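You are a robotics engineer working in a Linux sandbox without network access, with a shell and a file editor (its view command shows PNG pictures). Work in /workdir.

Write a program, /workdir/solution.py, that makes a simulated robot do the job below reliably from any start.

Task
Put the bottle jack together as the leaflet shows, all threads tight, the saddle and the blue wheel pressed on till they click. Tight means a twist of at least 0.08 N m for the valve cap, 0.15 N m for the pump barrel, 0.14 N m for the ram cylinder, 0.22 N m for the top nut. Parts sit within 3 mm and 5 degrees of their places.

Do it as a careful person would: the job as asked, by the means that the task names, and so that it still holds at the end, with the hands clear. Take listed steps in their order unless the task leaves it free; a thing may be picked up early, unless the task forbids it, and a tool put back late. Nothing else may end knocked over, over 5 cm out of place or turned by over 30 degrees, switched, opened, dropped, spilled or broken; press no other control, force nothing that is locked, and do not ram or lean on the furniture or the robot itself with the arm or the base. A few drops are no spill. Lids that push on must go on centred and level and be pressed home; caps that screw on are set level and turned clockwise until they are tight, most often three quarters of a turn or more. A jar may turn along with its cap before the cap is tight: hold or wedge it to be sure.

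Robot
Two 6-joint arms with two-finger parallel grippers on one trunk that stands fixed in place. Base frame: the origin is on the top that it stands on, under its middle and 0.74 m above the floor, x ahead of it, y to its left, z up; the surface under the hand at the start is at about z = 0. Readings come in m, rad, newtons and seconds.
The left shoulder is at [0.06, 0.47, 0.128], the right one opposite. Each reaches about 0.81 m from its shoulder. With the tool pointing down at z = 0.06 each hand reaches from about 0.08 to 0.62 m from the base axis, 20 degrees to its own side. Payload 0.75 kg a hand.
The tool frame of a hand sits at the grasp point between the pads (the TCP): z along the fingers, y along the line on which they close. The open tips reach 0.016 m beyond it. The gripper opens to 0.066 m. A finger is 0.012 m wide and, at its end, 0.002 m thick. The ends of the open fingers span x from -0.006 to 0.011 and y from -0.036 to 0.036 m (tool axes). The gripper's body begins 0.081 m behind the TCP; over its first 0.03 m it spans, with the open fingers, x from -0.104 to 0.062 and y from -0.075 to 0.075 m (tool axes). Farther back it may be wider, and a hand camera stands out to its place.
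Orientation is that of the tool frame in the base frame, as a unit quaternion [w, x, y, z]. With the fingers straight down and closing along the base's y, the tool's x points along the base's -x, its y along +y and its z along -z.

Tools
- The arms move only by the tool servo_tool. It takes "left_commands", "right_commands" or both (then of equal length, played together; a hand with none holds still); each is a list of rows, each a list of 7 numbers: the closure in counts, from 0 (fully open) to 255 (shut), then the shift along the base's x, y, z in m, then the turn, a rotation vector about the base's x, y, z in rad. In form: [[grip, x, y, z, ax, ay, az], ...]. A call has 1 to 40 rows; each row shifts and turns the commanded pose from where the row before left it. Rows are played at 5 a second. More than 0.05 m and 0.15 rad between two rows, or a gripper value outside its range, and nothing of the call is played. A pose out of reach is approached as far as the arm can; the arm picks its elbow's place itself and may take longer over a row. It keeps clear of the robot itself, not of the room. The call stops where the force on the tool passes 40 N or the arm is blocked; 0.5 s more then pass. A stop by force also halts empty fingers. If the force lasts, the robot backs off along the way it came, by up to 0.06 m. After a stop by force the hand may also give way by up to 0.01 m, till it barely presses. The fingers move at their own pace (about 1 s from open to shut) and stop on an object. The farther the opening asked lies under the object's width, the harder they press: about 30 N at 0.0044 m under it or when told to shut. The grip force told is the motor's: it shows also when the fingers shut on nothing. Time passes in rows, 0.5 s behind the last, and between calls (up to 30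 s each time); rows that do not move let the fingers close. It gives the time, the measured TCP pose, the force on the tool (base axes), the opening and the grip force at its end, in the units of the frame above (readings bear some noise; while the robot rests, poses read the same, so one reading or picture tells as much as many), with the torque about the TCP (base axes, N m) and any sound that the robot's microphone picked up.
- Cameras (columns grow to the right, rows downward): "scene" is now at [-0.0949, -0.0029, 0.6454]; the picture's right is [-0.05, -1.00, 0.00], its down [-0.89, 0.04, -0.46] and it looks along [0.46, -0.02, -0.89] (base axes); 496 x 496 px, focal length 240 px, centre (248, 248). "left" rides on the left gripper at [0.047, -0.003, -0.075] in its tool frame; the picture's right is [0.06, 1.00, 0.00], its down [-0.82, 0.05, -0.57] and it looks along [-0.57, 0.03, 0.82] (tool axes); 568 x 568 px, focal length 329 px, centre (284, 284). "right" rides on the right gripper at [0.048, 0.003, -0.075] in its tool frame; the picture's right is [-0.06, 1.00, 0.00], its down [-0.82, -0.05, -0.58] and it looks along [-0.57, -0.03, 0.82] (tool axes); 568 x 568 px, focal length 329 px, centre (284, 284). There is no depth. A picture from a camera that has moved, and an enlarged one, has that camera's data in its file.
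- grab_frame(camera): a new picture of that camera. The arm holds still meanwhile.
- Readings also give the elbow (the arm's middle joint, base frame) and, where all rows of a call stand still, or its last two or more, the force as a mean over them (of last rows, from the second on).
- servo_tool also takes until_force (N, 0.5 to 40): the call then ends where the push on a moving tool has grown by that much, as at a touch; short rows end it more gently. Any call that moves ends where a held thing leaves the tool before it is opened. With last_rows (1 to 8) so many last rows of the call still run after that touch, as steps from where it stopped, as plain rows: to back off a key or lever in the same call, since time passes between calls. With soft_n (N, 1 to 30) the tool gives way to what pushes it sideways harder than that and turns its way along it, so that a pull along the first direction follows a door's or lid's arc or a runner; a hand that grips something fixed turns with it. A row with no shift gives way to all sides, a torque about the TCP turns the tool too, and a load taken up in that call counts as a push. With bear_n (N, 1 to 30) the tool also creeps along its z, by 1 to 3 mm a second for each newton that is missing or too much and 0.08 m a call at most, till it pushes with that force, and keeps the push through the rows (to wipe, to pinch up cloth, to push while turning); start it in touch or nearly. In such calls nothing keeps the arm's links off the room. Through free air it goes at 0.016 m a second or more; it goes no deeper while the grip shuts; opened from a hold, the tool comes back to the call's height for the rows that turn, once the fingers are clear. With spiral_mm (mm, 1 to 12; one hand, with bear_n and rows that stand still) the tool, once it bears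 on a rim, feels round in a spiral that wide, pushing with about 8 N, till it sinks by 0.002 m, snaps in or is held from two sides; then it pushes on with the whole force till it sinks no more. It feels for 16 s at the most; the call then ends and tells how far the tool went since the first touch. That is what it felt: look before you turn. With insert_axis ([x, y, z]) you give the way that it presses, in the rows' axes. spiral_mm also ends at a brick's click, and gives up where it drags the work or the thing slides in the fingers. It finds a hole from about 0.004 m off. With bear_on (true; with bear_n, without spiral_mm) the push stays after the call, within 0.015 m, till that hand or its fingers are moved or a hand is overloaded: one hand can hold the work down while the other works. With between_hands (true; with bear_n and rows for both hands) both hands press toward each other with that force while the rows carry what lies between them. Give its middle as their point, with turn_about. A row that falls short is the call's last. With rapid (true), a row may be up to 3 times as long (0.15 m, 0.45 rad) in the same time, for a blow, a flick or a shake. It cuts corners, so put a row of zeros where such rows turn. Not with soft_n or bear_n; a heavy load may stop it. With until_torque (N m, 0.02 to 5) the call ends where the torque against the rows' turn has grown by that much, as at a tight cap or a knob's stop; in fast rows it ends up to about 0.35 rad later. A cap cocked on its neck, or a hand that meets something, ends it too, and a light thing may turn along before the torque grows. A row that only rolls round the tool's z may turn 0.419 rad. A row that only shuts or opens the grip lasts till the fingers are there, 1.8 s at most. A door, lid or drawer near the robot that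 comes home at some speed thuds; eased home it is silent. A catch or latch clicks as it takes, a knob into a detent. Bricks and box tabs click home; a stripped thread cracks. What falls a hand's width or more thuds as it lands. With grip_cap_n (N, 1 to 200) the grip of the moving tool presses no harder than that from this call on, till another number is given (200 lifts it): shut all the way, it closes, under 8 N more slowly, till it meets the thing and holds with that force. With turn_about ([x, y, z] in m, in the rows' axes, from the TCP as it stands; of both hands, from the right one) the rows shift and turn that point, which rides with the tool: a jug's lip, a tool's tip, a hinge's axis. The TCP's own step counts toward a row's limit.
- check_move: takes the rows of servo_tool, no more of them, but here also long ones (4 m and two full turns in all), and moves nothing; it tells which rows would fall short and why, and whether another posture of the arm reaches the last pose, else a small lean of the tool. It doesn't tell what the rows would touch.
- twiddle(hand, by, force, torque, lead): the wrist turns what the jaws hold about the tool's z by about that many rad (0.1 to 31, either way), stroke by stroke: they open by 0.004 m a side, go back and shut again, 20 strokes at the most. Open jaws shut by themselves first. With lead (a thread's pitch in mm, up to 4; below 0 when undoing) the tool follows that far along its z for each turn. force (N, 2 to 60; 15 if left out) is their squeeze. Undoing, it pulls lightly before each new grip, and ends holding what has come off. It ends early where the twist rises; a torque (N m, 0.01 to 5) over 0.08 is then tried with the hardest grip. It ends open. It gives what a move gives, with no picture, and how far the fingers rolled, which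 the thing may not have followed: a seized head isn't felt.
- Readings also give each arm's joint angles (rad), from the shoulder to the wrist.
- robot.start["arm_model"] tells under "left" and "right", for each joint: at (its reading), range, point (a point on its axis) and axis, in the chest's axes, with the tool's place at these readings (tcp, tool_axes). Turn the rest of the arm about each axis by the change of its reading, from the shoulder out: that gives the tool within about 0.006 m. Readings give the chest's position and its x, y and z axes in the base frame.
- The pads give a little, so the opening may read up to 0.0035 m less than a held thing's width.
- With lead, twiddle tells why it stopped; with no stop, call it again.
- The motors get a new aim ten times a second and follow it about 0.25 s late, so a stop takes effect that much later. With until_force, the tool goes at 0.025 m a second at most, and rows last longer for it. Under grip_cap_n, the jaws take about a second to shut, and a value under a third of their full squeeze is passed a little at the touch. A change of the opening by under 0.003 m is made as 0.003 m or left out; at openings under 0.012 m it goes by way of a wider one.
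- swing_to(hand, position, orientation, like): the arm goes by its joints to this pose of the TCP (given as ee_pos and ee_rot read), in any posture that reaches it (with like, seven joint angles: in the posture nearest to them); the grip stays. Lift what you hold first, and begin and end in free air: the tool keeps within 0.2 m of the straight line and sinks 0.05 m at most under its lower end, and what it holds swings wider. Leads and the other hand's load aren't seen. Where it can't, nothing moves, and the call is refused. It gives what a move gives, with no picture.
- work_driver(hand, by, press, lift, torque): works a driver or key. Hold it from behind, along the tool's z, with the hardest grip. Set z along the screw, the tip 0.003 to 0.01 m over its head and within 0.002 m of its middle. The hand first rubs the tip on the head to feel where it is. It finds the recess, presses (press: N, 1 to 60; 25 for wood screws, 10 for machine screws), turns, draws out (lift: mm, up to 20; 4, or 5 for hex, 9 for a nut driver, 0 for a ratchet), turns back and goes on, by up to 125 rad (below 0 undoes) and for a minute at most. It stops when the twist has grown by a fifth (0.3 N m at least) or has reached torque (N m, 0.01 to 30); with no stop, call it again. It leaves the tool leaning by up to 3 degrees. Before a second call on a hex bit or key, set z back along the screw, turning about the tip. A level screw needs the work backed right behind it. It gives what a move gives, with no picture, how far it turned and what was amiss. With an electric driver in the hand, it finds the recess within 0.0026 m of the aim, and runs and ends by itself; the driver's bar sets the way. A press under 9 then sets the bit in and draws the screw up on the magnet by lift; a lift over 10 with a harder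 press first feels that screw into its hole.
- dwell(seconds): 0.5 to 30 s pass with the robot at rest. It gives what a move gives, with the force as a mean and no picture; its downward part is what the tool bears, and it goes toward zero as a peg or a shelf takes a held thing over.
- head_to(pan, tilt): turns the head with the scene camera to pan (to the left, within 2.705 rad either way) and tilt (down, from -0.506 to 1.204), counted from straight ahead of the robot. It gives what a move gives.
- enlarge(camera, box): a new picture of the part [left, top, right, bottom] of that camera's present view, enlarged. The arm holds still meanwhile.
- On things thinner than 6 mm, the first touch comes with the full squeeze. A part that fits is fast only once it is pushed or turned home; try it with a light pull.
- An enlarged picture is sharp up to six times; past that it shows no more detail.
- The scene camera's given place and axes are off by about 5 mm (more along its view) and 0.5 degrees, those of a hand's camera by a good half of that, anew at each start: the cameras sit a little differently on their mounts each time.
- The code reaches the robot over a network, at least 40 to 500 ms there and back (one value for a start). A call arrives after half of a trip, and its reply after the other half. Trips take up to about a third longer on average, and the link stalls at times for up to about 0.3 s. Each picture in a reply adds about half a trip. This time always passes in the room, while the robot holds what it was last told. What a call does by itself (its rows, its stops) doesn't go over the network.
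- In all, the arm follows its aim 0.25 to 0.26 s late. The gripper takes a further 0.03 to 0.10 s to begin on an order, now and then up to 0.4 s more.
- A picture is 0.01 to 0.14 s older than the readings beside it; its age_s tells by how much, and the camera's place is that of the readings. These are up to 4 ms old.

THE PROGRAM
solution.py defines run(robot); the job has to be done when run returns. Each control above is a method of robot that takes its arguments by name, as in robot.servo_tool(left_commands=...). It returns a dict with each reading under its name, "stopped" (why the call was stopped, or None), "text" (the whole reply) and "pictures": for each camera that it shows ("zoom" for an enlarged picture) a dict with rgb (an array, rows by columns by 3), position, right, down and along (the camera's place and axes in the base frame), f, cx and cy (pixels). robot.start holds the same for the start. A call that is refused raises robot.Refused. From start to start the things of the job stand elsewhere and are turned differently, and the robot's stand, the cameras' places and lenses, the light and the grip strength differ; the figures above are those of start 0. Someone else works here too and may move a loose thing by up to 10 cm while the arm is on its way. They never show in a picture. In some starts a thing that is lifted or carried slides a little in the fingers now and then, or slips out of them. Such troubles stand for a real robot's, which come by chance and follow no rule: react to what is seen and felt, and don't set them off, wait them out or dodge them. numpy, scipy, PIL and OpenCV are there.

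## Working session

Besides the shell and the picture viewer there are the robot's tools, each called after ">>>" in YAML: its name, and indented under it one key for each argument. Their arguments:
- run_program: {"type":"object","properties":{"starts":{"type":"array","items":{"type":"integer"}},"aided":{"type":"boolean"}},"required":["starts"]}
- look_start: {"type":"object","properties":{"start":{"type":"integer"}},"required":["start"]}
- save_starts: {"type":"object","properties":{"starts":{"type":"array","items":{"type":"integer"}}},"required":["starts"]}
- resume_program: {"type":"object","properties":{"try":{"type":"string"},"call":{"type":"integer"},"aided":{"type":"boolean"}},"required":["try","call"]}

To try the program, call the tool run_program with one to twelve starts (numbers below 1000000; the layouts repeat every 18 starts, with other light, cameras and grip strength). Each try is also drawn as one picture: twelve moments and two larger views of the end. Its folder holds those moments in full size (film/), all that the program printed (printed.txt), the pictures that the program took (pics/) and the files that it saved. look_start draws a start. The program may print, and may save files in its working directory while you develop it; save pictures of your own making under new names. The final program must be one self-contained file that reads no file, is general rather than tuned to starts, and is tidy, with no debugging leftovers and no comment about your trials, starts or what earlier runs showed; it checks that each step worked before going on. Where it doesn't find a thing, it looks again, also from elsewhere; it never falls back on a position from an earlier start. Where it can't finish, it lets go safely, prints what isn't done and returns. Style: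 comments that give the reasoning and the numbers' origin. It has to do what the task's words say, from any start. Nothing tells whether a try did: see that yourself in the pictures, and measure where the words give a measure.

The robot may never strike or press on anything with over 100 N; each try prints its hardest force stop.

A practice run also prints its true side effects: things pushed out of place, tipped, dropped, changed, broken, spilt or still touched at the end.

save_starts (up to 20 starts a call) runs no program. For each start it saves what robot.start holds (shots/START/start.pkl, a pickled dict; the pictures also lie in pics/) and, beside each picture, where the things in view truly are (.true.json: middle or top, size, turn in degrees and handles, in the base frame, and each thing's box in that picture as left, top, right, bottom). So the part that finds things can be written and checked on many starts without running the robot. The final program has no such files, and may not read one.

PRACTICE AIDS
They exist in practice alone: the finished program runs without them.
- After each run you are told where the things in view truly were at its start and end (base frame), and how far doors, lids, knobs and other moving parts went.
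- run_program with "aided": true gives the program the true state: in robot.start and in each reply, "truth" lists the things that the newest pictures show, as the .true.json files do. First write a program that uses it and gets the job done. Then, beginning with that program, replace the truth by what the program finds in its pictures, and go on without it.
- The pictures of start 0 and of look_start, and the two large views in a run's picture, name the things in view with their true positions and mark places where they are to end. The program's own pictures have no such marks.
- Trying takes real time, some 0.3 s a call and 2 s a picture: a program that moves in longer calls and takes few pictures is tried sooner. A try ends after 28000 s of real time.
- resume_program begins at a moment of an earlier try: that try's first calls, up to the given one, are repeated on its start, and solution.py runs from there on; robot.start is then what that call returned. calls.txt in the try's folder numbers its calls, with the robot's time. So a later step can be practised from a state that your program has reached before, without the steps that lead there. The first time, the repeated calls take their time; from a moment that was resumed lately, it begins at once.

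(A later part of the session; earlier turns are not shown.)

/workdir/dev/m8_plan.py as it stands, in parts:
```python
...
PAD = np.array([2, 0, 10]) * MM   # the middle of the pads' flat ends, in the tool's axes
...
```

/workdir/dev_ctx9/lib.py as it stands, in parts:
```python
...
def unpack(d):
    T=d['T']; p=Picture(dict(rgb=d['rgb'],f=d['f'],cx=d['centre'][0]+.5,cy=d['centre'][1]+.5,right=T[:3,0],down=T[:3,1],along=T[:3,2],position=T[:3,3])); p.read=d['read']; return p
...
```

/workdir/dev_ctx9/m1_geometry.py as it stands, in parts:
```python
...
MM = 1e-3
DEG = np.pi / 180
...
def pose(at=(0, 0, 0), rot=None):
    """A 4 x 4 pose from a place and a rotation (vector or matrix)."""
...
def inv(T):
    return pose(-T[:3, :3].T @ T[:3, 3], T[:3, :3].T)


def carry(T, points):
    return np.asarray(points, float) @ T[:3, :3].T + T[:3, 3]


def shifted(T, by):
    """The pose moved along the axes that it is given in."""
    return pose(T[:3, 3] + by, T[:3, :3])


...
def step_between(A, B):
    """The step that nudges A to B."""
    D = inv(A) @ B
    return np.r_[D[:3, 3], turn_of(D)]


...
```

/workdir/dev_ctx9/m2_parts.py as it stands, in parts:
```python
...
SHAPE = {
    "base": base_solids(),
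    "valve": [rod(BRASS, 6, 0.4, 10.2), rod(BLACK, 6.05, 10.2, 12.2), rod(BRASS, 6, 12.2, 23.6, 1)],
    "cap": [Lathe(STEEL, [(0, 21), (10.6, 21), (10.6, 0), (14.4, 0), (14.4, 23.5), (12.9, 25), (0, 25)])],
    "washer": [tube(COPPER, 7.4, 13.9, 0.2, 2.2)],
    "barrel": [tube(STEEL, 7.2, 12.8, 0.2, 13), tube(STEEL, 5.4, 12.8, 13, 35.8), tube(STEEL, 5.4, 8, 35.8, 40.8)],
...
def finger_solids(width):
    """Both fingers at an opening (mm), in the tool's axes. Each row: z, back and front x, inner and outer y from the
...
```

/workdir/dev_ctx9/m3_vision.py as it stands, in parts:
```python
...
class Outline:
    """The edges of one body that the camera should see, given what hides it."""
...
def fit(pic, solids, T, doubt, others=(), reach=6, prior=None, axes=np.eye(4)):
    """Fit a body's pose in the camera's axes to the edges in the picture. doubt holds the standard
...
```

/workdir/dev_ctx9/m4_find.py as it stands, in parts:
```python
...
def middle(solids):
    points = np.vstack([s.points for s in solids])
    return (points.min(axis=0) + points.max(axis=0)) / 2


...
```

```bash
cd /workdir/dev; export OMP_NUM_THREADS=1; cat > /tmp/t.py <<'E'
from lib import *
L=pickle.load(open('/tmp/loads.pkl','rb'))
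NAMES={'cylinder':'ram cylinder','cap':'valve cap','valve':'check valve','seal':'tank seal','barrel':'pump barrel','washer':'copper washer','ram':'jack ram','tank':'oil tank','handle':'jack handle','plunger':'pump plunger','spring':'return spring','wheel':'release wheel','pin':'pivot pin','lever':'pump lever','nut':'top nut','saddle':'jack saddle'}
st=collections.defaultdict(list)
for o in L:
    t=o['truth']
    if t['name']!=NAMES[o['kind']]: continue
    W=o['T']@inv(o['mount'])
    r=[]
    for T in (o['held'],o['seen']):
        P=W@T; tilt=np.arccos(np.clip(P[2,2],-1,1))/DEG
        r.append((tilt, (carry(P,middle(SHAPE[o['kind']]))-t['centre'])*1e3))
    tt=t['tilt']; 
    def d(a): return min(abs(a-tt),abs(180-a-tt))
    st[o['kind']].append([d(r[0][0]),d(r[1][0]),np.linalg.norm(r[0][1]),np.linalg.norm(r[1][1])])
    if max(d(r[0][0]),d(r[1][0]))>4 or max(np.linalg.norm(r[0][1]),np.linalg.norm(r[1][1]))>4:
        print(o['run'],o['call'],o['kind'],'true tilt',tt,'prior %.0f seen %.0f'%(r[0][0],r[1][0]),r[0][1].round(1),r[1][1].round(1))
for k,v in st.items(): print(k,len(v),np.median(v,axis=0),np.percentile(v,90,axis=0))
E
time python3 - < /tmp/t.py
```

```text
041_start46 71 valve true tilt 3 prior 2 seen 2 [ 3.9  0.5 -0.2] [ 4.2  0.1 -0. ]
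041_start46 79 valve true tilt 2 prior 0 seen 1 [ 4.4 -0.2 -0.1] [ 5.2 -0.6 -1.7]
041_start46 110 valve true tilt 2 prior 2 seen 2 [ 3.6 -1.  -0.2] [ 4.2 -0.9 -0.2]
041_start46 117 valve true tilt 0 prior 0 seen 0 [ 4.6 -1.   0.1] [ 4.8 -0.8 -0.1]
041_start46 146 cap true tilt 1 prior 0 seen 0 [3.3 0.2 0.2] [4.1 0.  0.5]
041_start46 152 cap true tilt 0 prior 0 seen 0 [4.7 0.4 0.2] [4.7 0.4 0.3]
041_start46 218 cap true tilt 1 prior 1 seen 1 [ 3.8  0.  -0. ] [4.4 0.4 0.2]
041_start46 224 cap true tilt 0 prior 1 seen 1 [4.4 0.4 0.1] [4.5 0.5 0.1]
041_start46 295 washer true tilt 2 prior 2 seen 2 [4.9 1.2 0.4] [4.9 0.3 0.4]
041_start46 303 washer true tilt 0 prior 0 seen 0 [4.9 0.1 0.6] [ 4.9 -0.1  0.5]
041_start46 335 barrel true tilt 1 prior 1 seen 1 [ 5.  -0.7  0.2] [5.4 0.2 0.1]
041_start46 383 barrel true tilt 89 prior 89 seen 89 [ 3.4 -0.3 -1.2] [ 4.2 -0.  -0.6]
041_start46 403 barrel true tilt 1 prior 2 seen 2 [ 4.6 -0.7  0.1] [ 4.8 -0.   0.5]
041_start46 424 barrel true tilt 2 prior 2 seen 2 [ 3.7 -1.8  0.1] [ 4.1 -0.7 -0.1]
041_start46 435 barrel true tilt 1 prior 0 seen 0 [ 4.4 -1.  -0.1] [ 4.5 -0.8 -0.4]
041_start46 580 seal true tilt 3 prior 3 seen 4 [ 6.  -0.7 -0.5] [ 4.6 -0.2 -0.4]
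041_start46 587 seal true tilt 1 prior 0 seen 0 [ 4.  -0.3 -0.4] [ 4.  -0.3 -0.3]
041_start46 649 cylinder true tilt 132 prior 47 seen 48 [4.8 0.3 0.4] [ 4.4 -0.  -0.5]
041_start46 674 cylinder true tilt 178 prior 2 seen 2 [4.  0.8 0.1] [4.7 0.1 0.1]
041_start46 681 cylinder true tilt 179 prior 0 seen 0 [4.5 0.  0. ] [ 4.7 -0.1 -0.2]
041_start46 696 cylinder true tilt 178 prior 2 seen 2 [ 5.   0.2 -0.7] [ 5.3 -0.3 -0.9]
041_start46 717 cylinder true tilt 91 prior 90 seen 91 [3.6 4.3 1.6] [ 4.4  2.8 -0.2]
041_start46 745 cylinder true tilt 6 prior 6 seen 6 [6.4 0.2 1.3] [ 5.4  0.8 -0.7]
041_start46 768 cylinder true tilt 1 prior 2 seen 2 [ 3.2  1.1 -0.4] [ 4.1  0.5 -0.5]
041_start46 852 ram true tilt 27 prior 5 seen 5 [ -9.6 -23.   -1.3] [ -9.4 -22.6  -1.2]
041_start46 857 ram true tilt 30 prior 0 seen 0 [-10.2 -21.7  -2.8] [-10.3 -22.1  -2.8]
041_start46 909 ram true tilt 28 prior 3 seen 3 [-11.2 -25.   -1. ] [-10.9 -24.4  -1. ]
041_start46 911 ram true tilt 28 prior 3 seen 3 [-10.8 -24.1  -1.8] [-10.9 -24.2  -1.8]
041_start46 961 ram true tilt 26 prior 1 seen 3 [-16.4  19.4  -1.7] [-18.   21.2  -6.3]
041_start49 175 valve true tilt 6 prior 1 seen 5 [0.2 0.  0.4] [ 1.  -1.1 -0.3]
041_start53 94 valve true tilt 2 prior 1 seen 1 [ 6.3 -0.1 -0.2] [ 5.3 -0.9 -1.9]
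041_start53 100 valve true tilt 1 prior 0 seen 0 [ 5.6 -1.2 -2. ] [ 5.4 -1.1 -2. ]
041_start53 130 valve true tilt 1 prior 1 seen 1 [6.2 1.1 0. ] [ 5.2 -0.2 -1.1]
041_start53 137 valve true tilt 1 prior 0 seen 0 [ 5.3 -0.4 -1.2] [ 5.2 -0.5 -1.3]
041_start53 169 cap true tilt 1 prior 1 seen 5 [ 6.8 -0.8 -0.6] [ 6.  -1.5 -1.5]
041_start53 175 cap true tilt 6 prior 0 seen 0 [ 6.  -0.9 -1.3] [ 5.9 -0.9 -1.4]
041_start53 255 cap true tilt 2 prior 2 seen 4 [ 5.9  0.6 -0.2] [ 5.7 -0.4 -1.3]
041_start53 261 cap true tilt 5 prior 0 seen 0 [ 5.9 -0.3 -0.6] [ 5.8 -0.5 -0.6]
042_start38 483 washer true tilt 5 prior 5 seen 5 [3.8 0.9 0.2] [ 4.1  0.5 -0.1]
042_start38 522 washer true tilt 42 prior 3 seen 17 [ 4.1  0.4 -1.2] [ 2.4  0.6 -1.5]
042_start38 525 washer true tilt 27 prior 0 seen 0 [ 2.4  1.1 -1.6] [ 2.4  1.1 -1.8]
042_start46 71 valve true tilt 1 prior 3 seen 1 [3.5 0.1 0.8] [ 4.4 -0.   0.3]
042_start46 78 valve true tilt 0 prior 0 seen 0 [4.2 0.  0.7] [4.3 0.1 0.7]
042_start46 112 valve true tilt 2 prior 1 seen 1 [ 3.5 -0.6 -0.3] [ 4.2 -0.3 -0.3]
042_start46 119 valve true tilt 0 prior 0 seen 0 [ 4.1 -1.   0.7] [ 4.2 -0.9  0.6]
042_start46 293 cap true tilt 0 prior 0 seen 0 [4.  0.4 0.6] [4.  0.4 0.6]
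042_start46 422 washer true tilt 2 prior 2 seen 2 [ 4.5  1.5 -0. ] [4.3 0.5 0.2]
042_start46 429 washer true tilt 0 prior 0 seen 0 [4.7 0.5 0.6] [4.7 0.3 0.5]
042_start46 493 barrel true tilt 1 prior 1 seen 1 [ 4.2 -0.1 -0.5] [ 4.8  0.4 -0.8]
042_start46 519 barrel true tilt 1 prior 1 seen 2 [ 5.2 -1.7 -0.4] [ 4.8 -1.  -0.9]
042_start46 527 barrel true tilt 1 prior 0 seen 0 [ 3.9 -0.5 -1.1] [ 4.  -0.4 -1.3]
042_start46 824 seal true tilt 2 prior 2 seen 2 [ 3.8 -1.3 -0.4] [ 3.8 -0.7  0. ]
042_start46 832 seal true tilt 0 prior 0 seen 0 [ 4.   0.  -0.4] [ 4.   0.1 -0.4]
042_start53 102 valve true tilt 1 prior 1 seen 0 [ 6.8 -1.  -0.3] [ 5.4 -1.4 -1.5]
042_start53 109 valve true tilt 1 prior 0 seen 0 [ 5.5 -1.6 -0.6] [ 5.5 -1.6 -0.6]
042_start53 137 valve true tilt 1 prior 1 seen 1 [ 6.1  0.9 -0. ] [ 4.8 -0.3 -0.6]
042_start53 143 valve true tilt 1 prior 0 seen 0 [ 5.6 -0.7 -0.7] [ 5.6 -0.8 -0.8]
042_start53 194 cap true tilt 1 prior 1 seen 5 [ 6.8 -1.4  1.5] [ 5.4 -1.6 -1.3]
042_start53 199 cap true tilt 6 prior 0 seen 0 [ 5.7 -1.2 -1.3] [ 5.6 -1.3 -1.4]
042_start53 304 cap true tilt 1 prior 1 seen 1 [6.2 0.2 0.4] [ 5.1 -1.   0.5]
042_start53 309 cap true tilt 0 prior 0 seen 0 [ 5.  -0.5 -0.1] [ 4.9 -0.5  0.1]
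042_start53 402 washer true tilt 5 prior 5 seen 6 [ 3.7  0.8 -0.7] [ 4.9 -0.4 -1. ]
042_start53 406 washer true tilt 2 prior 1 seen 1 [ 5.4 -1.  -0.5] [ 5.5 -1.1 -0.4]
042_start53 442 barrel true tilt 3 prior 2 seen 3 [ 5.8  0.9 -0.7] [ 4.8 -0.5 -1.9]
042_start53 497 barrel true tilt 91 prior 91 seen 91 [ 4.7 -1.  -0.2] [ 4.7 -0.6 -1. ]
042_start53 524 barrel true tilt 1 prior 1 seen 1 [ 5.7  1.  -1.8] [ 4.4 -0.5 -3. ]
042_start53 548 barrel true tilt 3 prior 3 seen 4 [ 4.3 -0.7  1. ] [ 4.6 -1.1 -0.5]
042_start53 551 barrel true tilt 0 prior 1 seen 1 [ 4.9 -0.9 -1. ] [ 5.  -0.8 -0.9]
042_start53 876 seal true tilt 2 prior 2 seen 3 [ 6.4 -1.  -0.1] [ 4.8 -0.3  0.4]
042_start53 884 seal true tilt 1 prior 0 seen 0 [ 5.2 -0.4  0.6] [ 5.1 -0.4  0.7]
042_start53 1019 cylinder true tilt 6 prior 5 seen 6 [ 5.4 -1.9  1.4] [ 5.2 -0.4 -0.1]
042_start53 1045 cylinder true tilt 1 prior 1 seen 1 [6.3 0.9 0.4] [ 5.3 -0.1 -0.4]
042_start53 1049 cylinder true tilt 1 prior 1 seen 1 [ 4.7 -1.2 -0.7] [ 4.7 -1.3 -0.8]
042_start53 1145 ram true tilt 0 prior 0 seen 0 [ 4.1 -1.7  0.2] [ 4.3 -1.1 -0.1]
042_start53 1175 ram true tilt 23 prior 3 seen 18 [-13.6  -3.   -2.6] [ 1.1 -3.6 -0.8]
042_start53 1226 tank true tilt 1 prior 1 seen 1 [ 6.2 -1.6  0.3] [ 4.4 -0.9  0.4]
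042_start53 1231 tank true tilt 1 prior 0 seen 0 [ 4.1 -0.3 -0. ] [ 4.  -0.3  0. ]
042_start53 1270 seal true tilt 3 prior 2 seen 3 [ 6.2  0.2 -0.6] [ 5.1 -0.7  0.1]
042_start53 1279 seal true tilt 2 prior 0 seen 0 [ 4.6 -0.7  0.2] [ 4.5 -0.7  0.5]
042_start53 1341 nut true tilt 2 prior 2 seen 2 [ 6.  -0.5 -0.5] [ 4.7 -0.3 -0.3]
042_start53 1361 nut true tilt 3 prior 3 seen 3 [5.7 0.7 0.3] [ 5.  -1.3  0.8]
042_start53 1365 nut true tilt 1 prior 1 seen 1 [ 4.8 -1.4  0.3] [ 4.7 -1.5  0.4]
042_start53 1568 spring true tilt 1 prior 1 seen 4 [ 5.2 -1.9 -0.1] [ 5.1 -0.6 -0.9]
042_start53 1575 spring true tilt 3 prior 0 seen 0 [ 4.7 -0.9 -1. ] [ 4.7 -0.8 -1. ]
042_start53 1609 plunger true tilt 3 prior 3 seen 5 [ 4.5 -0.4 -0.2] [ 5.9 -0.5  0.8]
042_start53 1613 plunger true tilt 3 prior 0 seen 0 [ 5.6 -0.5  1. ] [ 5.6 -0.5  0.9]
042_start53 1648 lever true tilt 5 prior 87 seen 87 [ 4.9 -0.3 -0. ] [ 5.2 -0.4  0. ]
042_start53 1652 lever true tilt 1 prior 90 seen 90 [ 4.7 -0.3  0.1] [ 4.7 -0.2  0.1]
042_start53 1701 pin true tilt 0 prior 90 seen 87 [ 5.6 -0.3  1.4] [ 4.6 -0.4 -0.3]
042_start53 1706 pin true tilt 3 prior 90 seen 90 [ 5.  -0.5 -0.7] [ 5.  -0.6 -0.7]
042_start53 1766 handle true tilt 3 prior 92 seen 92 [ 4.8 -1.8  0.6] [ 4.5 -2.2  0.5]
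042_start53 1771 handle true tilt 0 prior 90 seen 90 [ 4.5 -2.2  0.2] [ 4.5 -2.2  0.3]
043_start54 110 valve true tilt 1 prior 1 seen 1 [-3.7  1.1 -0.7] [-3.7  1.2 -0.9]
043_start54 184 cap true tilt 1 prior 1 seen 1 [-3.6  0.6 -0.6] [-3.8  1.4 -0.7]
043_start54 190 cap true tilt 1 prior 1 seen 0 [-3.9  0.9 -0.6] [-4.   1.  -0.5]
043_start54 373 cap true tilt 2 prior 2 seen 2 [-4.3  1.  -0.5] [-4.2  0.8 -0.5]
043_start54 381 cap true tilt 0 prior 0 seen 0 [-4.   1.8  0. ] [-4.1  1.9  0.2]
043_start54 522 washer true tilt 1 prior 1 seen 1 [-3.5 -0.1 -0. ] [-4.   0.1 -0.5]
043_start54 529 washer true tilt 0 prior 1 seen 1 [-4.9 -0.2 -0.6] [-4.9 -0.2 -0.6]
043_start54 565 barrel true tilt 3 prior 0 seen 3 [-6.6 -1.3  0. ] [-4.2  0.1 -1.9]
043_start54 926 seal true tilt 1 prior 1 seen 4 [-5.1  1.4  0.1] [-3.7  0.1  0.6]
043_start54 1005 cylinder true tilt 178 prior 2 seen 3 [-3.7  3.3  0.5] [-4.4  2.1 -0.2]
043_start54 1057 cylinder true tilt 178 prior 2 seen 2 [-4.2  0.6 -0.8] [-3.9  0.4 -0.9]
043_start54 1082 cylinder true tilt 90 prior 90 seen 90 [-4.   0.6  0.2] [-4.1  0.5 -0.1]
043_start54 1106 cylinder true tilt 1 prior 0 seen 1 [-5.  -0.1  1.7] [-4.9 -0.2 -0.5]
043_start54 1127 cylinder true tilt 0 prior 0 seen 0 [-4.   0.3  0. ] [-3.8  0.7 -1.1]
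043_start54 1131 cylinder true tilt 0 prior 0 seen 0 [-4.   0.6 -0.1] [-4.   0.5 -0.3]
043_start54 1229 ram true tilt 2 prior 2 seen 2 [-3.8  0.9 -0.1] [-4.4  0.2 -0.2]
043_start54 1276 tank true tilt 3 prior 3 seen 2 [-4.5  1.  -0.1] [-4.1  0.5  0.7]
043_start54 1282 tank true tilt 1 prior 0 seen 0 [-4.2  0.7  0.7] [-4.2  0.6  0.8]
043_start54 1320 seal true tilt 1 prior 1 seen 1 [-3.9 -0.7 -0.3] [-3.5  1.6  0.2]
043_start54 1326 seal true tilt 1 prior 0 seen 0 [-4.   1.4  0.5] [-4.   1.4  0.5]
043_start54 1394 nut true tilt 1 prior 0 seen 0 [-4.3  0.1  0.1] [-4.1  1.   0.4]
043_start54 1397 nut true tilt 0 prior 0 seen 0 [-3.7  1.4  0. ] [-3.7  1.5  0.2]
043_start54 1658 spring true tilt 0 prior 1 seen 2 [-4.7  0.  -0.3] [-4.1 -0.4 -0.5]
043_start54 1733 plunger true tilt 2 prior 1 seen 1 [-4.7  0.1 -0.2] [-4.4 -0.3 -0.2]
043_start54 1775 lever true tilt 1 prior 92 seen 89 [-4.5  1.   0.3] [-3.9  0.6  0.3]
043_start54 1779 lever true tilt 1 prior 90 seen 90 [-4.3  0.   1.4] [-4.3  0.   1.4]
043_start54 1813 pin true tilt 1 prior 89 seen 89 [-2.5 -0.7 -0. ] [-2.8 -0.2  0.5]
043_start54 1873 pin true tilt 89 prior 89 seen 90 [-3.7  2.4  1. ] [-3.7  0.8  1.9]
043_start54 1901 pin true tilt 90 prior 91 seen 88 [-3.5  1.6 -0.4] [-3.9  1.2  0.1]
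043_start54 1906 pin true tilt 90 prior 90 seen 90 [-3.9  0.8  0.5] [-4.   0.8  0.6]
043_start54 1945 handle true tilt 2 prior 88 seen 87 [-3.5  0.3  4.6] [-3.4  0.1 -0.2]
043_start54 1974 handle true tilt 2 prior 92 seen 92 [-5.2  0.   1. ] [-5.3  0.1  0.8]
043_start54 1979 handle true tilt 1 prior 90 seen 90 [-4.8 -0.4  0.8] [-4.9 -0.3  0.6]
043_start55 417 washer true tilt 0 prior 0 seen 0 [ 3.9 -0.3  0.5] [ 4.  -0.5  0.4]
043_start55 502 barrel true tilt 2 prior 2 seen 2 [ 4.5 -1.6  0.1] [ 4.4 -1.4 -0.4]
043_start55 508 barrel true tilt 0 prior 0 seen 0 [ 4.1 -1.  -1.1] [ 4.1 -0.8 -1.5]
043_start55 1703 seal true tilt 0 prior 1 seen 2 [ 4.4 -0.1  2. ] [ 3.3 -1.5  0.3]
043_start55 1852 cylinder true tilt 178 prior 2 seen 1 [ 9.6 -0.9 -0.3] [ 5.9 -0.4 -3. ]
043_start55 1896 cylinder true tilt 178 prior 1 seen 2 [ 4.6 -0.4 -0.5] [ 4.9 -0.9 -0.3]
043_start55 1915 cylinder true tilt 90 prior 90 seen 90 [ 2.7 -2.1  2.5] [ 4.8 -1.6  0.1]
043_start55 1940 cylinder true tilt 2 prior 1 seen 1 [ 6.8 -0.9  1.6] [ 5.9 -0.  -1.1]
043_start55 2114 tank true tilt 2 prior 2 seen 2 [4.5 3.6 2.6] [3.9 0.8 0.3]
043_start55 2119 tank true tilt 1 prior 0 seen 0 [ 4.2  0.7 -0. ] [ 4.2  0.7 -0. ]
043_start55 2164 tank true tilt 3 prior 0 seen 4 [ 7.9 -1.9 -0.7] [ 6.3 -1.2 -0.9]
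043_start55 2191 tank true tilt 1 prior 1 seen 1 [4.9 2.7 2.2] [ 4.1 -0.3  1. ]
043_start55 2241 tank true tilt 1 prior 0 seen 0 [ 5.1 -1.6  7.2] [ 5.  -1.5  7.1]
043_start55 2276 tank true tilt 2 prior 0 seen 2 [3.7 1.9 8.5] [3.9 0.8 0.9]
043_start55 2327 seal true tilt 1 prior 1 seen 2 [ 4.6 -1.5  2. ] [ 2.8 -0.7 -0.6]
043_start58 239 cap true tilt 1 prior 1 seen 1 [-3.4 -0.8 -1. ] [-3.8 -1.4 -0.4]
043_start58 351 cap true tilt 1 prior 1 seen 13 [-1.3 -0.2 -0.6] [-0.6 -0.9 -2.4]
043_start58 358 cap true tilt 14 prior 0 seen 0 [-1.2 -1.3 -1.7] [-1.2 -1.3 -1.8]
043_start58 458 washer true tilt 3 prior 3 seen 4 [-4.4 -0.8 -0.4] [-3.6 -1.5  0.3]
043_start58 467 washer true tilt 7 prior 0 seen 0 [-3.6 -0.9  0.4] [-3.6 -0.9  0.3]
043_start58 501 barrel true tilt 2 prior 1 seen 1 [-6.1 -0.8 -0.8] [-5.4 -0.8 -1. ]
043_start58 522 barrel true tilt 1 prior 1 seen 2 [-4.2 -0.4  0.6] [-4.5 -0.6  0. ]
043_start58 811 seal true tilt 1 prior 1 seen 10 [-1.5 -4.5  0.1] [-2.2 -4.3  0.7]
043_start58 817 seal true tilt 10 prior 0 seen 0 [-2.3 -3.8  1.4] [-2.3 -3.6  1.4]
043_start58 893 cylinder true tilt 179 prior 1 seen 0 [-1.3 -1.6 -3.4] [-2.3 -1.  -4.2]
043_start58 913 cylinder true tilt 179 prior 1 seen 1 [-2.6 -1.9 -0.5] [-3.9 -0.9 -0.3]
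043_start58 920 cylinder true tilt 180 prior 0 seen 0 [-3.9 -1.7 -0.1] [-3.9 -1.6 -0. ]
043_start58 1124 ram true tilt 2 prior 1 seen 1 [-4.4 -0.5  0.1] [-4.5 -0.2 -0.4]
043_start58 1151 ram true tilt 1 prior 1 seen 0 [-2.8 -2.9 -0. ] [-3.6 -2.1 -0.8]
043_start58 1203 tank true tilt 1 prior 1 seen 1 [-3.3 -0.3 -0.5] [-4.4 -0.4  0.3]
043_start58 1208 tank true tilt 1 prior 0 seen 0 [-3.8 -1.3  1.2] [-3.9 -1.3  1.2]
043_start58 1504 wheel true tilt 14 prior 1 seen 1 [-5.  -1.1  1. ] [-5.  -1.1  1. ]
043_start58 1566 wheel true tilt 0 prior 0 seen 0 [-4.2 -1.6 -0.4] [-4.1 -1.5 -0.4]
043_start58 1627 saddle true tilt 0 prior 0 seen 0 [-4.4 -1.9  1.2] [-4.1 -1.9  0.7]
043_start58 1630 saddle true tilt 0 prior 0 seen 0 [-3.9 -2.5  0.8] [-3.7 -2.4  0.7]
043_start58 1702 spring true tilt 2 prior 1 seen 4 [-4.8 -2.9  0.1] [-4.4 -1.2  0.1]
043_start58 1709 spring true tilt 2 prior 0 seen 0 [-4.4 -1.6  0.2] [-4.3 -1.6  0.2]
043_start58 1740 plunger true tilt 2 prior 2 seen 2 [-4.3 -0.4  0.1] [-4.4 -1.  -0.1]
043_start58 1747 plunger true tilt 0 prior 0 seen 0 [-4.5 -1.4  0. ] [-4.5 -1.8  0.2]
043_start58 1781 lever true tilt 2 prior 90 seen 90 [-4.9 -1.9  0.4] [-4.7 -2.   0.1]
043_start58 1785 lever true tilt 1 prior 90 seen 90 [-4.2 -2.1 -0.4] [-4.2 -2.  -0.5]
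043_start58 1822 pin true tilt 1 prior 89 seen 89 [-4.7 -0.4  1.2] [-5.4 -0.9  0.7]
043_start58 1827 pin true tilt 1 prior 90 seen 90 [-4.6 -1.7 -0.1] [-4.7 -1.7 -0.1]
043_start58 1867 handle true tilt 0 prior 90 seen 90 [-5.1 -1.3  0.9] [-5.3 -1.2  0.3]
043_start58 1880 handle true tilt 0 prior 90 seen 89 [-5.5 -2.1  0.4] [-5.3 -1.9  0.3]
043_start58 1912 handle true tilt 2 prior 88 seen 89 [-4.9 -0.9  0.6] [-5.1 -1.2  0.1]
043_start58 1925 handle true tilt 0 prior 90 seen 90 [-5.5 -2.  -0.1] [-5.5 -1.9 -0.2]
043_start58 1956 handle true tilt 2 prior 88 seen 88 [-5.7 -0.9  0.5] [-5.9 -1.1  0.1]
043_start58 1969 handle true tilt 0 prior 90 seen 90 [-5.3 -2.1  0.4] [-5.2 -2.   0.4]
043_start58 2000 handle true tilt 2 prior 88 seen 88 [-5.3 -0.8  0. ] [-5.6 -0.9 -0.2]
043_start58 2013 handle true tilt 0 prior 90 seen 90 [-5.4 -2.2  0.1] [-5.2 -2.  -0. ]
043_start58 2045 handle true tilt 2 prior 88 seen 88 [-5.5 -0.9  0.8] [-5.7 -1.3  0.4]
043_start58 2058 handle true tilt 1 prior 89 seen 89 [-5.7 -2.3  0.3] [-5.6 -2.2  0.2]
043_start58 2091 handle true tilt 2 prior 88 seen 88 [-5.1 -1.5  0.7] [-5.4 -1.8  0.4]
< truncated lines 180-358 >
....4]
044_start79 228 cap true tilt 0 prior 0 seen 0 [-5.6  1.6 -0.1] [-5.5  1.6 -0.1]
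044_start79 318 cap true tilt 0 prior 0 seen 0 [-6.2 -0.1  0.8] [-5.9  0.8  0.8]
044_start79 326 cap true tilt 0 prior 0 seen 0 [-5.8  0.7  0.2] [-5.8  0.9  0.4]
044_start79 422 washer true tilt 1 prior 2 seen 1 [-5.5 -0.1  0.3] [-6.3  0.5  0.5]
044_start79 431 washer true tilt 1 prior 0 seen 0 [-5.7  0.7  0. ] [-5.9  0.8  0.1]
044_start79 473 barrel true tilt 91 prior 90 seen 90 [-7.9  2.6  0.6] [-6.5  0.5  0.1]
044_start79 503 barrel true tilt 3 prior 3 seen 3 [-6.1  0.2 -0.7] [-5.7  0.8 -0.8]
044_start79 531 barrel true tilt 1 prior 1 seen 2 [-6.7  2.6 -0.8] [-6.   0.4 -1.8]
044_start79 540 barrel true tilt 1 prior 0 seen 0 [-5.7  1.5 -1.3] [-5.7  1.5 -1.3]
044_start79 782 seal true tilt 1 prior 1 seen 2 [-6.6 -0.4 -0.2] [-5.3  1.1 -0.4]
044_start79 789 seal true tilt 1 prior 1 seen 1 [-5.   1.   0.3] [-5.   0.9  0.2]
044_start79 863 cylinder true tilt 178 prior 2 seen 2 [-5.8 -0.4 -0.1] [-5.2  0.7 -0.8]
044_start79 885 cylinder true tilt 178 prior 1 seen 2 [-7.7  0.6 -0.1] [-6.3  0.8 -0.6]
044_start79 894 cylinder true tilt 180 prior 0 seen 0 [-5.8  1.6 -0.2] [-5.8  1.6 -0.1]
044_start79 913 cylinder true tilt 178 prior 1 seen 2 [-5.5  2.5 -0.5] [-4.5  1.7 -0.7]
044_start79 936 cylinder true tilt 91 prior 91 seen 91 [-6.1  2.7 -0.2] [-5.8  1.4 -0.2]
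044_start79 960 cylinder true tilt 1 prior 1 seen 1 [-5.6 -0.2 -1.7] [-5.6  1.2 -1.3]
044_start79 982 cylinder true tilt 1 prior 1 seen 1 [-7.4  0.9  0. ] [-5.9  1.1 -0.5]
044_start79 991 cylinder true tilt 1 prior 0 seen 0 [-5.3  1.3 -0.1] [-5.3  1.2  0. ]
044_start79 1087 ram true tilt 2 prior 2 seen 2 [-6.2  2.  -0.9] [-5.5  1.8 -0.9]
044_start79 1116 ram true tilt 0 prior 0 seen 0 [-7.6  2.1 -0.3] [-5.3  0.7 -0.7]
044_start79 1122 ram true tilt 0 prior 0 seen 0 [-4.9  1.3 -0.6] [-4.9  1.4 -0.6]
044_start79 1172 tank true tilt 2 prior 2 seen 2 [-5.9  4.2  0.8] [-5.5  2.5  0.9]
044_start79 1179 tank true tilt 1 prior 0 seen 0 [-5.7  1.6  0.4] [-5.6  1.4  0.2]
044_start79 1229 seal true tilt 1 prior 1 seen 1 [-5.3 -0.9  0.4] [-5.1  1.7  0.2]
044_start79 1235 seal true tilt 1 prior 0 seen 0 [-5.   2.2  0.7] [-4.9  2.1  0.6]
044_start79 1318 nut true tilt 0 prior 0 seen 0 [-6.8  1.4 -0.3] [-5.8  1.7 -0. ]
044_start79 1323 nut true tilt 0 prior 0 seen 0 [-5.5  0.8  0. ] [-5.4  1.   0.3]
044_start79 1518 saddle true tilt 2 prior 1 seen 1 [-4.9  2.7 -0.1] [-7.   1.1 -1.2]
044_start79 1525 saddle true tilt 0 prior 0 seen 0 [-7.1  0.6 -1.6] [-7.1  0.5 -1.6]
044_start79 1560 spring true tilt 1 prior 1 seen 1 [-5.9  0.9 -1.3] [-6.2  1.5 -1.5]
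044_start79 1569 spring true tilt 0 prior 0 seen 0 [-5.8  1.1 -1.6] [-5.9  1.  -1.8]
044_start79 1604 plunger true tilt 1 prior 1 seen 1 [-6.2  1.4 -0.2] [-5.8  1.3  0. ]
044_start79 1611 plunger true tilt 0 prior 0 seen 0 [-5.9  1.5 -0.5] [-5.7  1.3 -0.3]
044_start79 1650 lever true tilt 2 prior 89 seen 89 [-6.8  1.   0.3] [-5.6  1.2  0.2]
044_start79 1659 lever true tilt 0 prior 90 seen 90 [-5.8  1.4  0.2] [-5.8  1.6  0.3]
044_start79 1699 pin true tilt 1 prior 89 seen 89 [-6.1  1.4  0. ] [-5.7  1.1  0.3]
044_start80 69 valve true tilt 1 prior 1 seen 1 [-4.  -0.2  1.6] [-4.3  0.7 -0.7]
044_start80 437 barrel true tilt 1 prior 1 seen 1 [-2.4 -1.5 -2.3] [-3.4  0.1 -3.1]
044_start80 770 seal true tilt 0 prior 0 seen 0 [-3.7  1.1 -0.5] [-3.9  0.9 -0.2]
044_start80 870 cylinder true tilt 2 prior 2 seen 2 [-5.2  1.4  2.1] [-3.9  1.1 -0.1]
044_start83 110 valve true tilt 2 prior 2 seen 2 [-3.8  2.4  0.4] [-3.7  2.4  0.3]
044_start83 118 valve true tilt 1 prior 0 seen 0 [-3.4  2.2 -0.3] [-3.4  2.2 -0.4]
044_start83 149 valve true tilt 2 prior 2 seen 2 [-3.4  2.5  0.9] [-3.5  2.1  0.4]
044_start83 158 valve true tilt 1 prior 0 seen 0 [-4.2  1.8  0.6] [-4.2  1.9  0.6]
044_start83 189 cap true tilt 1 prior 1 seen 1 [-4.5  2.5 -0.1] [-4.5  2.6  0.2]
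044_start83 196 cap true tilt 0 prior 0 seen 0 [-4.1  2.1  0.6] [-4.1  2.1  0.8]
044_start83 285 cap true tilt 1 prior 1 seen 1 [-3.3  2.4  0.2] [-4.   2.4  0.5]
044_start83 293 cap true tilt 0 prior 0 seen 0 [-3.6  1.4  0.3] [-3.7  1.4  0.7]
044_start83 488 barrel true tilt 1 prior 1 seen 1 [-3.2  3.4 -0. ] [-3.3  2.4 -0.4]
044_start83 495 barrel true tilt 0 prior 0 seen 0 [-3.4  2.6 -0.8] [-3.3  2.5 -1. ]
044_start83 774 seal true tilt 2 prior 2 seen 4 [-3.5  1.8 -0.1] [-3.7  1.9  0.3]
044_start83 781 seal true tilt 2 prior 0 seen 0 [-3.4  2.8  0.7] [-3.4  2.8  0.7]
044_start83 875 cylinder true tilt 179 prior 1 seen 2 [-3.8  3.9 -0.6] [-4.2  2.7 -0.7]
044_start83 884 cylinder true tilt 180 prior 0 seen 0 [-3.5  2.6  0.1] [-3.5  2.6  0.1]
044_start83 926 cylinder true tilt 90 prior 90 seen 90 [-4.9  1.4  0.8] [-3.9  0.6  0. ]
044_start83 954 cylinder true tilt 3 prior 3 seen 3 [-3.4  0.4  1.5] [-4.   0.9  1.6]
044_start83 975 cylinder true tilt 1 prior 1 seen 1 [-2.8  3.3 -0.5] [-3.   2.4 -0.4]
044_start83 984 cylinder true tilt 0 prior 0 seen 0 [-3.8  1.9 -0.2] [-3.8  1.8 -0.4]
044_start83 1116 ram true tilt 1 prior 0 seen 0 [-4.4  3.  -0.2] [-4.2  2.2  0.1]
044_start83 1121 ram true tilt 0 prior 0 seen 0 [-3.6  2.7  0.3] [-3.4  2.6  0.2]
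044_start83 1160 tank true tilt 1 prior 1 seen 0 [-4.1  2.1 -0.3] [-4.2  2.2  0.5]
044_start83 1166 tank true tilt 0 prior 0 seen 0 [-4.2  2.5  0.3] [-4.2  2.5  0.3]
044_start83 1207 seal true tilt 1 prior 1 seen 2 [-3.3  1.5  0.8] [-4.2  2.1  0.7]
044_start83 1212 seal true tilt 0 prior 0 seen 0 [-3.5  2.4  0.2] [-3.5  2.4  0.3]
044_start84 94 cylinder true tilt 89 prior 89 seen 89 [-4.7 -0.4 -0.9] [-4.7 -0.8 -0.8]
044_start84 166 valve true tilt 1 prior 1 seen 1 [-3.9 -1.4 -0.8] [-3.9 -1.5 -1. ]
044_start84 172 valve true tilt 0 prior 0 seen 0 [-4.1 -1.2  0.1] [-4.  -1.3  0. ]
044_start84 205 valve true tilt 3 prior 2 seen 2 [-3.1 -2.3  1.4] [-4.6 -3.1 -0.1]
044_start84 213 valve true tilt 1 prior 0 seen 0 [-4.2 -3.6 -0.4] [-4.5 -3.5 -0.4]
044_start84 249 cap true tilt 2 prior 1 seen 1 [-5.6 -3.6 -0.3] [-4.6 -3.3 -0.2]
044_start84 256 cap true tilt 0 prior 0 seen 0 [-4.6 -3.3  0.1] [-4.5 -3.2  0.3]
044_start84 352 cap true tilt 1 prior 1 seen 1 [-4.9 -4.1  0.7] [-4.8 -3.3  0.3]
044_start84 360 cap true tilt 0 prior 0 seen 0 [-4.7 -3.5  0.9] [-4.7 -3.4  0.9]
044_start84 582 washer true tilt 1 prior 1 seen 1 [-2.4 -2.3  0.7] [-3.7 -2.3 -0.8]
044_start84 588 washer true tilt 0 prior 0 seen 0 [-4.  -2.7 -0.9] [-4.  -2.8 -1. ]
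044_start84 618 barrel true tilt 89 prior 89 seen 90 [-4.6 -4.1 -0.7] [-4.7 -2.5 -2. ]
044_start84 644 barrel true tilt 2 prior 1 seen 1 [-4.2 -1.1 -1.7] [-3.8 -2.  -1.7]
044_start84 666 barrel true tilt 1 prior 1 seen 2 [-6. -2.  0.] [-4.7 -2.3 -0.9]
044_start84 675 barrel true tilt 1 prior 0 seen 0 [-4.  -2.5 -0.4] [-3.9 -2.5 -0.5]
044_start84 944 seal true tilt 2 prior 2 seen 4 [-4.3 -4.4  1.3] [-4.4 -2.7 -0.2]
044_start84 953 seal true tilt 2 prior 0 seen 0 [-5.  -3.   0.1] [-4.9 -2.9  0.2]
044_start84 1036 cylinder true tilt 3 prior 2 seen 3 [-5.2 -3.1 -1.1] [-5.  -2.9 -0.9]
044_start84 1061 cylinder true tilt 1 prior 1 seen 2 [-4.7 -2.   0.4] [-4.6 -1.7  0.4]
044_start84 1068 cylinder true tilt 0 prior 1 seen 1 [-3.8 -2.8 -0.4] [-3.8 -2.8 -0.4]
044_start84 1158 ram true tilt 3 prior 3 seen 3 [-4.1 -1.  -0.6] [-3.9 -2.6 -0.3]
044_start84 1164 ram true tilt 1 prior 0 seen 0 [-4.1 -2.8 -0.2] [-4.1 -2.7 -0.2]
044_start84 1206 tank true tilt 1 prior 1 seen 1 [-4.6 -2.1 -0.1] [-3.7 -1.5  0.4]
044_start84 1257 seal true tilt 2 prior 2 seen 2 [-6.1 -2.7  1.2] [-3.9 -2.2  0.1]
044_start85 179 valve true tilt 1 prior 1 seen 32 [-0.8 -0.6  0.2] [-0.9 -5.   1.8]
044_start85 195 valve true tilt 31 prior 1 seen 1 [ 3.1  3.8 -0.9] [ 3.2  3.8 -0.9]
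044_start85 202 valve true tilt 32 prior 0 seen 0 [ 3.4  4.4 -1.7] [ 3.5  4.7 -1.7]
044_start85 594 washer true tilt 11 prior 1 seen 12 [ 1.   0.1 -1.1] [ 0.8  0.1 -0.2]
044_start86 73 valve true tilt 1 prior 1 seen 1 [-2.6 -3.3  0.3] [-2.5 -2.4 -0. ]
044_start86 142 valve true tilt 2 prior 2 seen 2 [-2.4 -3.2 -0.8] [-1.8 -2.8 -0.3]
044_start86 186 cap true tilt 1 prior 1 seen 1 [-3.3 -2.6  0.4] [-2.6 -2.4  0.5]
044_start86 278 cap true tilt 0 prior 0 seen 0 [-3.8 -2.6  1.4] [-3.1 -2.3  1.1]
044_start86 384 washer true tilt 1 prior 2 seen 2 [-3.  -2.4 -0.1] [-3.5 -2.1  0.2]
044_start86 428 barrel true tilt 0 prior 1 seen 1 [-3.3 -1.6 -1.8] [-4.1 -0.8 -1.7]
044_start86 465 barrel true tilt 1 prior 1 seen 1 [-3.9  0.5 -0.2] [-4.1 -2.1 -1.5]
044_start86 472 barrel true tilt 0 prior 0 seen 0 [-4.1 -2.4 -1.2] [-4.1 -2.3 -1.1]
044_start86 858 cylinder true tilt 92 prior 88 seen 88 [-3.8 -0.9  0.8] [-4.  -1.2 -0.3]
044_start86 884 cylinder true tilt 178 prior 2 seen 2 [-3.1 -2.1  0.5] [-4.1 -0.6 -0.7]
044_start86 911 cylinder true tilt 178 prior 2 seen 2 [-2.  -2.4 12.4] [-3.  -1.2  2.4]
044_start86 918 cylinder true tilt 180 prior 0 seen 0 [-3.3 -2.3  2.6] [-3.1 -2.5 -0.9]
044_start86 999 cylinder true tilt 2 prior 1 seen 2 [-4.  -1.7  0.1] [-3.4 -1.9 -0.1]
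044_start86 1131 ram true tilt 0 prior 0 seen 0 [-4.9 -1.  -0.7] [-3.5 -2.2 -0.8]
044_start86 1137 ram true tilt 0 prior 0 seen 0 [-3.4 -2.1 -0.3] [-3.4 -2.1 -0.3]
044_start86 1175 tank true tilt 0 prior 0 seen 1 [-4.  -0.5  0.2] [-3.5 -1.4  0.4]
044_start86 1228 seal true tilt 0 prior 0 seen 0 [-3.4 -2.7 -0.1] [-3.3 -2.3  0.1]
044_start87 69 valve true tilt 2 prior 2 seen 2 [ 8.5 -3.5 -0.6] [ 8.9 -3.2 -0.7]
044_start87 91 plunger true tilt 2 prior 1 seen 1 [ 6.7 -3.7 -0.9] [ 7.3 -3.6 -0.5]
044_start87 117 tank true tilt 1 prior 1 seen 1 [ 4.2 -2.   0.4] [ 4.5 -1.8  1.1]
044_start87 206 valve true tilt 2 prior 2 seen 2 [ 3.2 -4.1 -0.2] [ 3.9 -4.3 -0. ]
044_start87 213 valve true tilt 0 prior 0 seen 0 [ 4.6 -5.  -0.4] [ 4.6 -5.  -0.4]
044_start87 243 valve true tilt 1 prior 1 seen 1 [ 4.3 -4.5  0.4] [ 4.7 -4.5  0.5]
044_start87 245 valve true tilt 1 prior 1 seen 1 [ 4.6 -4.5 -0.3] [ 4.7 -4.4 -0.3]
044_start87 274 cap true tilt 0 prior 0 seen 0 [ 3.8 -4.1  0.6] [ 4.2 -4.   0.8]
044_start87 280 cap true tilt 0 prior 0 seen 0 [ 4.3 -4.   0.1] [ 4.3 -4.   0.3]
044_start87 390 cap true tilt 1 prior 1 seen 1 [ 4.5 -4.5  1.5] [ 4.8 -4.3  1. ]
044_start87 397 cap true tilt 0 prior 0 seen 0 [ 4.3 -5.1  0.6] [ 4.4 -5.1  0.3]
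044_start87 487 washer true tilt 1 prior 1 seen 1 [ 5.8 -3.9  1. ] [ 6.  -3.8  0.7]
044_start87 492 washer true tilt 1 prior 1 seen 1 [ 6.1 -3.7 -0.3] [ 6.2 -3.8 -0.3]
044_start87 530 washer true tilt 4 prior 0 seen 4 [ 5.8 -4.3  0.1] [ 5.7 -4.   0.3]
044_start87 535 washer true tilt 1 prior 0 seen 0 [ 5.3 -3.7  0.7] [ 5.3 -3.7  0.7]
044_start87 567 washer true tilt 2 prior 0 seen 0 [ 6.8 -6.1 -0.1] [ 7.  -5.7 -0.3]
044_start87 592 washer true tilt 1 prior 2 seen 1 [ 5.2 -4.1  0. ] [ 5.5 -4.2  0.1]
044_start87 600 washer true tilt 1 prior 1 seen 1 [ 5.3 -4.5 -0.1] [ 5.4 -4.4 -0.1]
044_start87 661 barrel true tilt 2 prior 2 seen 2 [ 5.7 -5.8 -0.9] [ 5.2 -4.9 -0.9]
044_start87 668 barrel true tilt 1 prior 1 seen 1 [ 5.9 -4.6 -1. ] [ 5.8 -4.2 -1.4]
044_start87 920 seal true tilt 1 prior 1 seen 1 [ 6.  -6.4  1.1] [ 5.1 -4.7  0.3]
044_start87 927 seal true tilt 0 prior 0 seen 0 [ 4.6 -4.9  0.5] [ 4.6 -4.9  0.5]
044_start87 1152 cylinder true tilt 178 prior 2 seen 2 [ 4.3 -3.3 -0.7] [ 4.8 -4.2 -0.2]
044_start87 1159 cylinder true tilt 179 prior 1 seen 1 [ 4.7 -4.  -0.1] [ 4.8 -4.  -0.1]
044_start87 1177 cylinder true tilt 180 prior 2 seen 1 [ 3.4 -3.4  0.7] [ 3.4 -3.3  0.4]
044_start87 1201 cylinder true tilt 91 prior 91 seen 91 [ 2.  -4.6 -1.4] [ 3.  -4.2 -0.3]
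044_start87 1254 cylinder true tilt 1 prior 1 seen 1 [ 4.6 -3.9 -0.8] [ 4.9 -3.7 -0.9]
044_start87 1265 cylinder true tilt 0 prior 0 seen 0 [ 4.8 -4.4 -0.7] [ 4.9 -4.4 -0.8]
044_start87 1386 ram true tilt 1 prior 2 seen 2 [ 6.4 -2.7  0.1] [ 5.9 -3.2  0. ]
044_start87 1392 ram true tilt 1 prior 0 seen 0 [ 5.7 -3.4  0.3] [ 5.7 -3.4  0.4]
044_start87 1437 tank true tilt 0 prior 0 seen 0 [ 5.  -2.5 -0.9] [ 5.4 -3.2  0.1]
044_start87 1443 tank true tilt 1 prior 0 seen 0 [ 5.4 -3.9  0.8] [ 5.4 -3.9  0.9]
044_start87 1490 seal true tilt 1 prior 1 seen 3 [ 1.9 -2.5  2. ] [ 4.4 -3.8  0.9]
044_start87 1497 seal true tilt 2 prior 0 seen 0 [ 4.7 -3.7  0.5] [ 4.7 -3.7  0.5]
044_start87 1582 nut true tilt 0 prior 0 seen 0 [ 3.5 -3.6 -0.3] [ 4.1 -3.5  0.5]
044_start87 1587 nut true tilt 0 prior 0 seen 0 [ 4.5 -4.3  0.5] [ 4.4 -4.3  0.7]
044_start87 1832 spring true tilt 2 prior 2 seen 1 [ 6.  -5.3  0. ] [ 5.7 -4.5 -0.8]
044_start87 1839 spring true tilt 1 prior 0 seen 0 [ 5.8 -4.2 -0.3] [ 5.8 -4.2 -0.3]
044_start87 1872 plunger true tilt 1 prior 0 seen 0 [ 6.6 -5.   0.7] [ 6.2 -4.5  0.9]
044_start87 1877 plunger true tilt 1 prior 0 seen 0 [ 6.  -4.4  0.1] [ 5.9 -4.4  0.1]
044_start87 1913 plunger true tilt 4 prior 1 seen 4 [ 5.4 -2.8  1. ] [ 5.9 -3.9  0.8]
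044_start87 1921 plunger true tilt 0 prior 0 seen 0 [ 6.  -4.1  0.4] [ 6.  -4.1  0.3]
044_start87 1956 lever true tilt 2 prior 91 seen 91 [ 3.9 -2.6 -0.8] [ 3.7 -2.1 -1.2]
044_start87 1980 lever true tilt 1 prior 91 seen 91 [ 5.7 -3.8 -0.9] [ 6.  -3.8 -0.8]
044_start87 1987 lever true tilt 1 prior 89 seen 89 [ 5.7 -4.4 -0.3] [ 5.8 -4.5  0.2]
044_start87 2021 pin true tilt 6 prior 94 seen 93 [ 2.4 -3.5  0.1] [ 2.1 -3.  -0.6]
044_start87 2043 pin true tilt 2 prior 88 seen 85 [ 3.1 -5.6  0. ] [ 5.  -5.  -0.1]
044_start87 2050 pin true tilt 3 prior 90 seen 90 [ 5.2 -4.7 -1. ] [ 5.1 -4.7 -1.1]
044_start87 2094 handle true tilt 1 prior 90 seen 90 [ 3.3 -1.8 -0.4] [ 3.2 -1.3 -0.3]
044_start87 2127 handle true tilt 2 prior 91 seen 90 [ 7.6 -3.7 -0.2] [ 8.  -3.1  0.1]
044_start87 2132 handle true tilt 0 prior 90 seen 90 [ 7.9 -3.9 -0. ] [ 7.9 -3.6  0.3]
044_start88 997 cylinder true tilt 89 prior 89 seen 89 [-2.2  3.6  2.8] [-1.   1.8  0. ]
044_start88 1025 cylinder true tilt 2 prior 2 seen 2 [-6.6  3.6  0.7] [-1.7  1.6 -0.5]
044_start88 1159 ram true tilt 26 prior 2 seen 14 [ -4.  -23.6  -3.3] [ -2.5 -10.6  -4.7]
044_start88 1165 ram true tilt 11 prior 1 seen 1 [ -3.6 -10.8  -1.5] [ -3.5 -10.7  -1.6]
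044_start88 1267 tank true tilt 3 prior 0 seen 7 [ -8.2   2.9 -24.1] [ -1.8   1.2 -26. ]
044_start88 1424 tank true tilt 86 prior 89 seen 89 [-12.4  11.8   1.1] [-12.3  11.6   0.6]
cap 114 [0.26 0.25 3.47 3.59] [0.54 0.57 5.98 5.85]
valve 112 [0.36 0.39 3.56 3.53] [0.92 0.95 6.25 5.76]
washer 73 [0.43 0.46 3.51 3.59] [6.69 6.06 6.4  6.29]
barrel 76 [0.36 0.43 4.05 4.19] [0.95 0.95 6.17 5.49]
seal 78 [0.45 0.79 3.83 3.81] [1.82 2.5  6.3  5.41]
cylinder 131 [0.31 0.27 4.02 3.98] [0.8  0.59 6.4  5.87]
ram 53 [0.44 0.47 4.22 4.24] [22.76 11.76 23.5  11.74]
tank 53 [0.43 0.58 4.04 3.99] [1.18 1.11 7.13 6.27]
nut 23 [0.22 0.23 4.08 4.07] [0.62 0.59 6.05 5.48]
spring 27 [0.52 1.7  4.58 4.19] [1.74 2.08 6.08 6.36]
plunger 32 [0.65 0.57 4.44 4.45] [1.88 1.74 7.42 7.23]
lever 24 [87.9  87.75  4.67  4.6 ] [89.69 89.78  6.63  6.1 ]
pin 26 [87.37 86.89  4.26  4.09] [89.34 88.91  6.3   5.67]
handle 52 [87.62 87.58  5.21  4.87] [89.85 89.78  5.89  5.83]
wheel 2 [6.77 6.75 4.87 4.82] [12.03 11.99  5.14  5.17]
saddle 6 [0.27 0.35 4.8  4.53] [0.59 0.81 6.47 7.24]
real	0m1.770s
user	0m0.612s
sys	0m1.082s
```

```bash
cd /workdir/dev; export OMP_NUM_THREADS=1; cat > t_load.py <<'E'
from lib import *
import multiprocessing as mp
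L=pickle.load(open('/tmp/loads.pkl','rb'))
NAMES={'cylinder':'ram cylinder','cap':'valve cap','valve':'check valve','seal':'tank seal','barrel':'pump barrel','washer':'copper washer','ram':'jack ram','tank':'oil tank','handle':'jack handle','plunger':'pump plunger','spring':'return spring','wheel':'release wheel','pin':'pivot pin','lever':'pump lever','nut':'top nut','saddle':'jack saddle'}
L=[o for o in L if o['truth']['name']==NAMES[o['kind']]]
def perr(o,T): return (carry(o['T']@inv(o['mount'])@T,middle(SHAPE[o['kind']]))-o['truth']['centre'])*1e3
OFF={r:np.median([perr(o,o['seen']) for o in L if o['run']==r],axis=0) for r in {o['run'] for o in L}}
def err(o,T):
    tilt=np.arccos(np.clip((o['T']@inv(o['mount'])@T)[2,2],-1,1))/DEG; tt=o['truth']['tilt']
    c=[abs(tilt-tt),abs(180-tilt-tt)]+([abs(abs(90-tilt)-tt)] if o['kind'] in('lever','pin','handle') else [])
    return min(c),np.linalg.norm(perr(o,T)-OFF[o['run']])
def trials(o):
    pic=unpack(o['raw']); mount=o['mount']; held=o['held']
    prior,pads,fingers=inv(mount)@held,inv(held)@pose(PAD),[(finger_solids(round(o['width']/MM)),inv(mount))]
    solids=SHAPE[o['kind']]
    def fitted(start,doubt,reaches):
        T=start
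        for reach in reaches: T,share,_=fit(pic,solids,T,doubt,fingers,reach,start,pads)
        return share,Outline(pic,solids,T,fingers).weight.sum(),mount@T,err(o,mount@T),step_between(pose(PAD),mount@T@pads)*([1e3]*3+[1/DEG]*3)
    out={'first':fitted(prior,[0.7*MM,0.4*MM,0.7*MM,0.3*DEG,0.5*DEG,0.3*DEG],(6,4))}
    out['slid']=fitted(prior,[3*MM,0.7*MM,3*MM,DEG,DEG,DEG],(20,10,4))
    out['wide']=fitted(prior,[3*MM,0.7*MM,3*MM,DEG,6*DEG,DEG],(20,10,4))
    if out['first'][0]<0.6:
        for by in (5,10,20): out['down%d'%by]=fitted(shifted(prior,-pic.T[2,:3]*by*MM),[3*MM,0.7*MM,3*MM,DEG,DEG,DEG],(10,4))
        for s in np.r_[-40:0:8,8:41:8]: out['sw%d'%s]=fitted(prior@pads@pose(rot=Y*s*DEG)@inv(pads),[3*MM,0.7*MM,3*MM,DEG,6*DEG,DEG],(10,4))
    return out
if __name__=='__main__':
    with mp.Pool(2) as p: R=p.map(trials,L)
    pickle.dump(R,open('/tmp/loadtr.pkl','wb'))
E
time python3 t_load.py
```

```text
real	1m32.015s
user	2m45.393s
sys	0m3.218s
```

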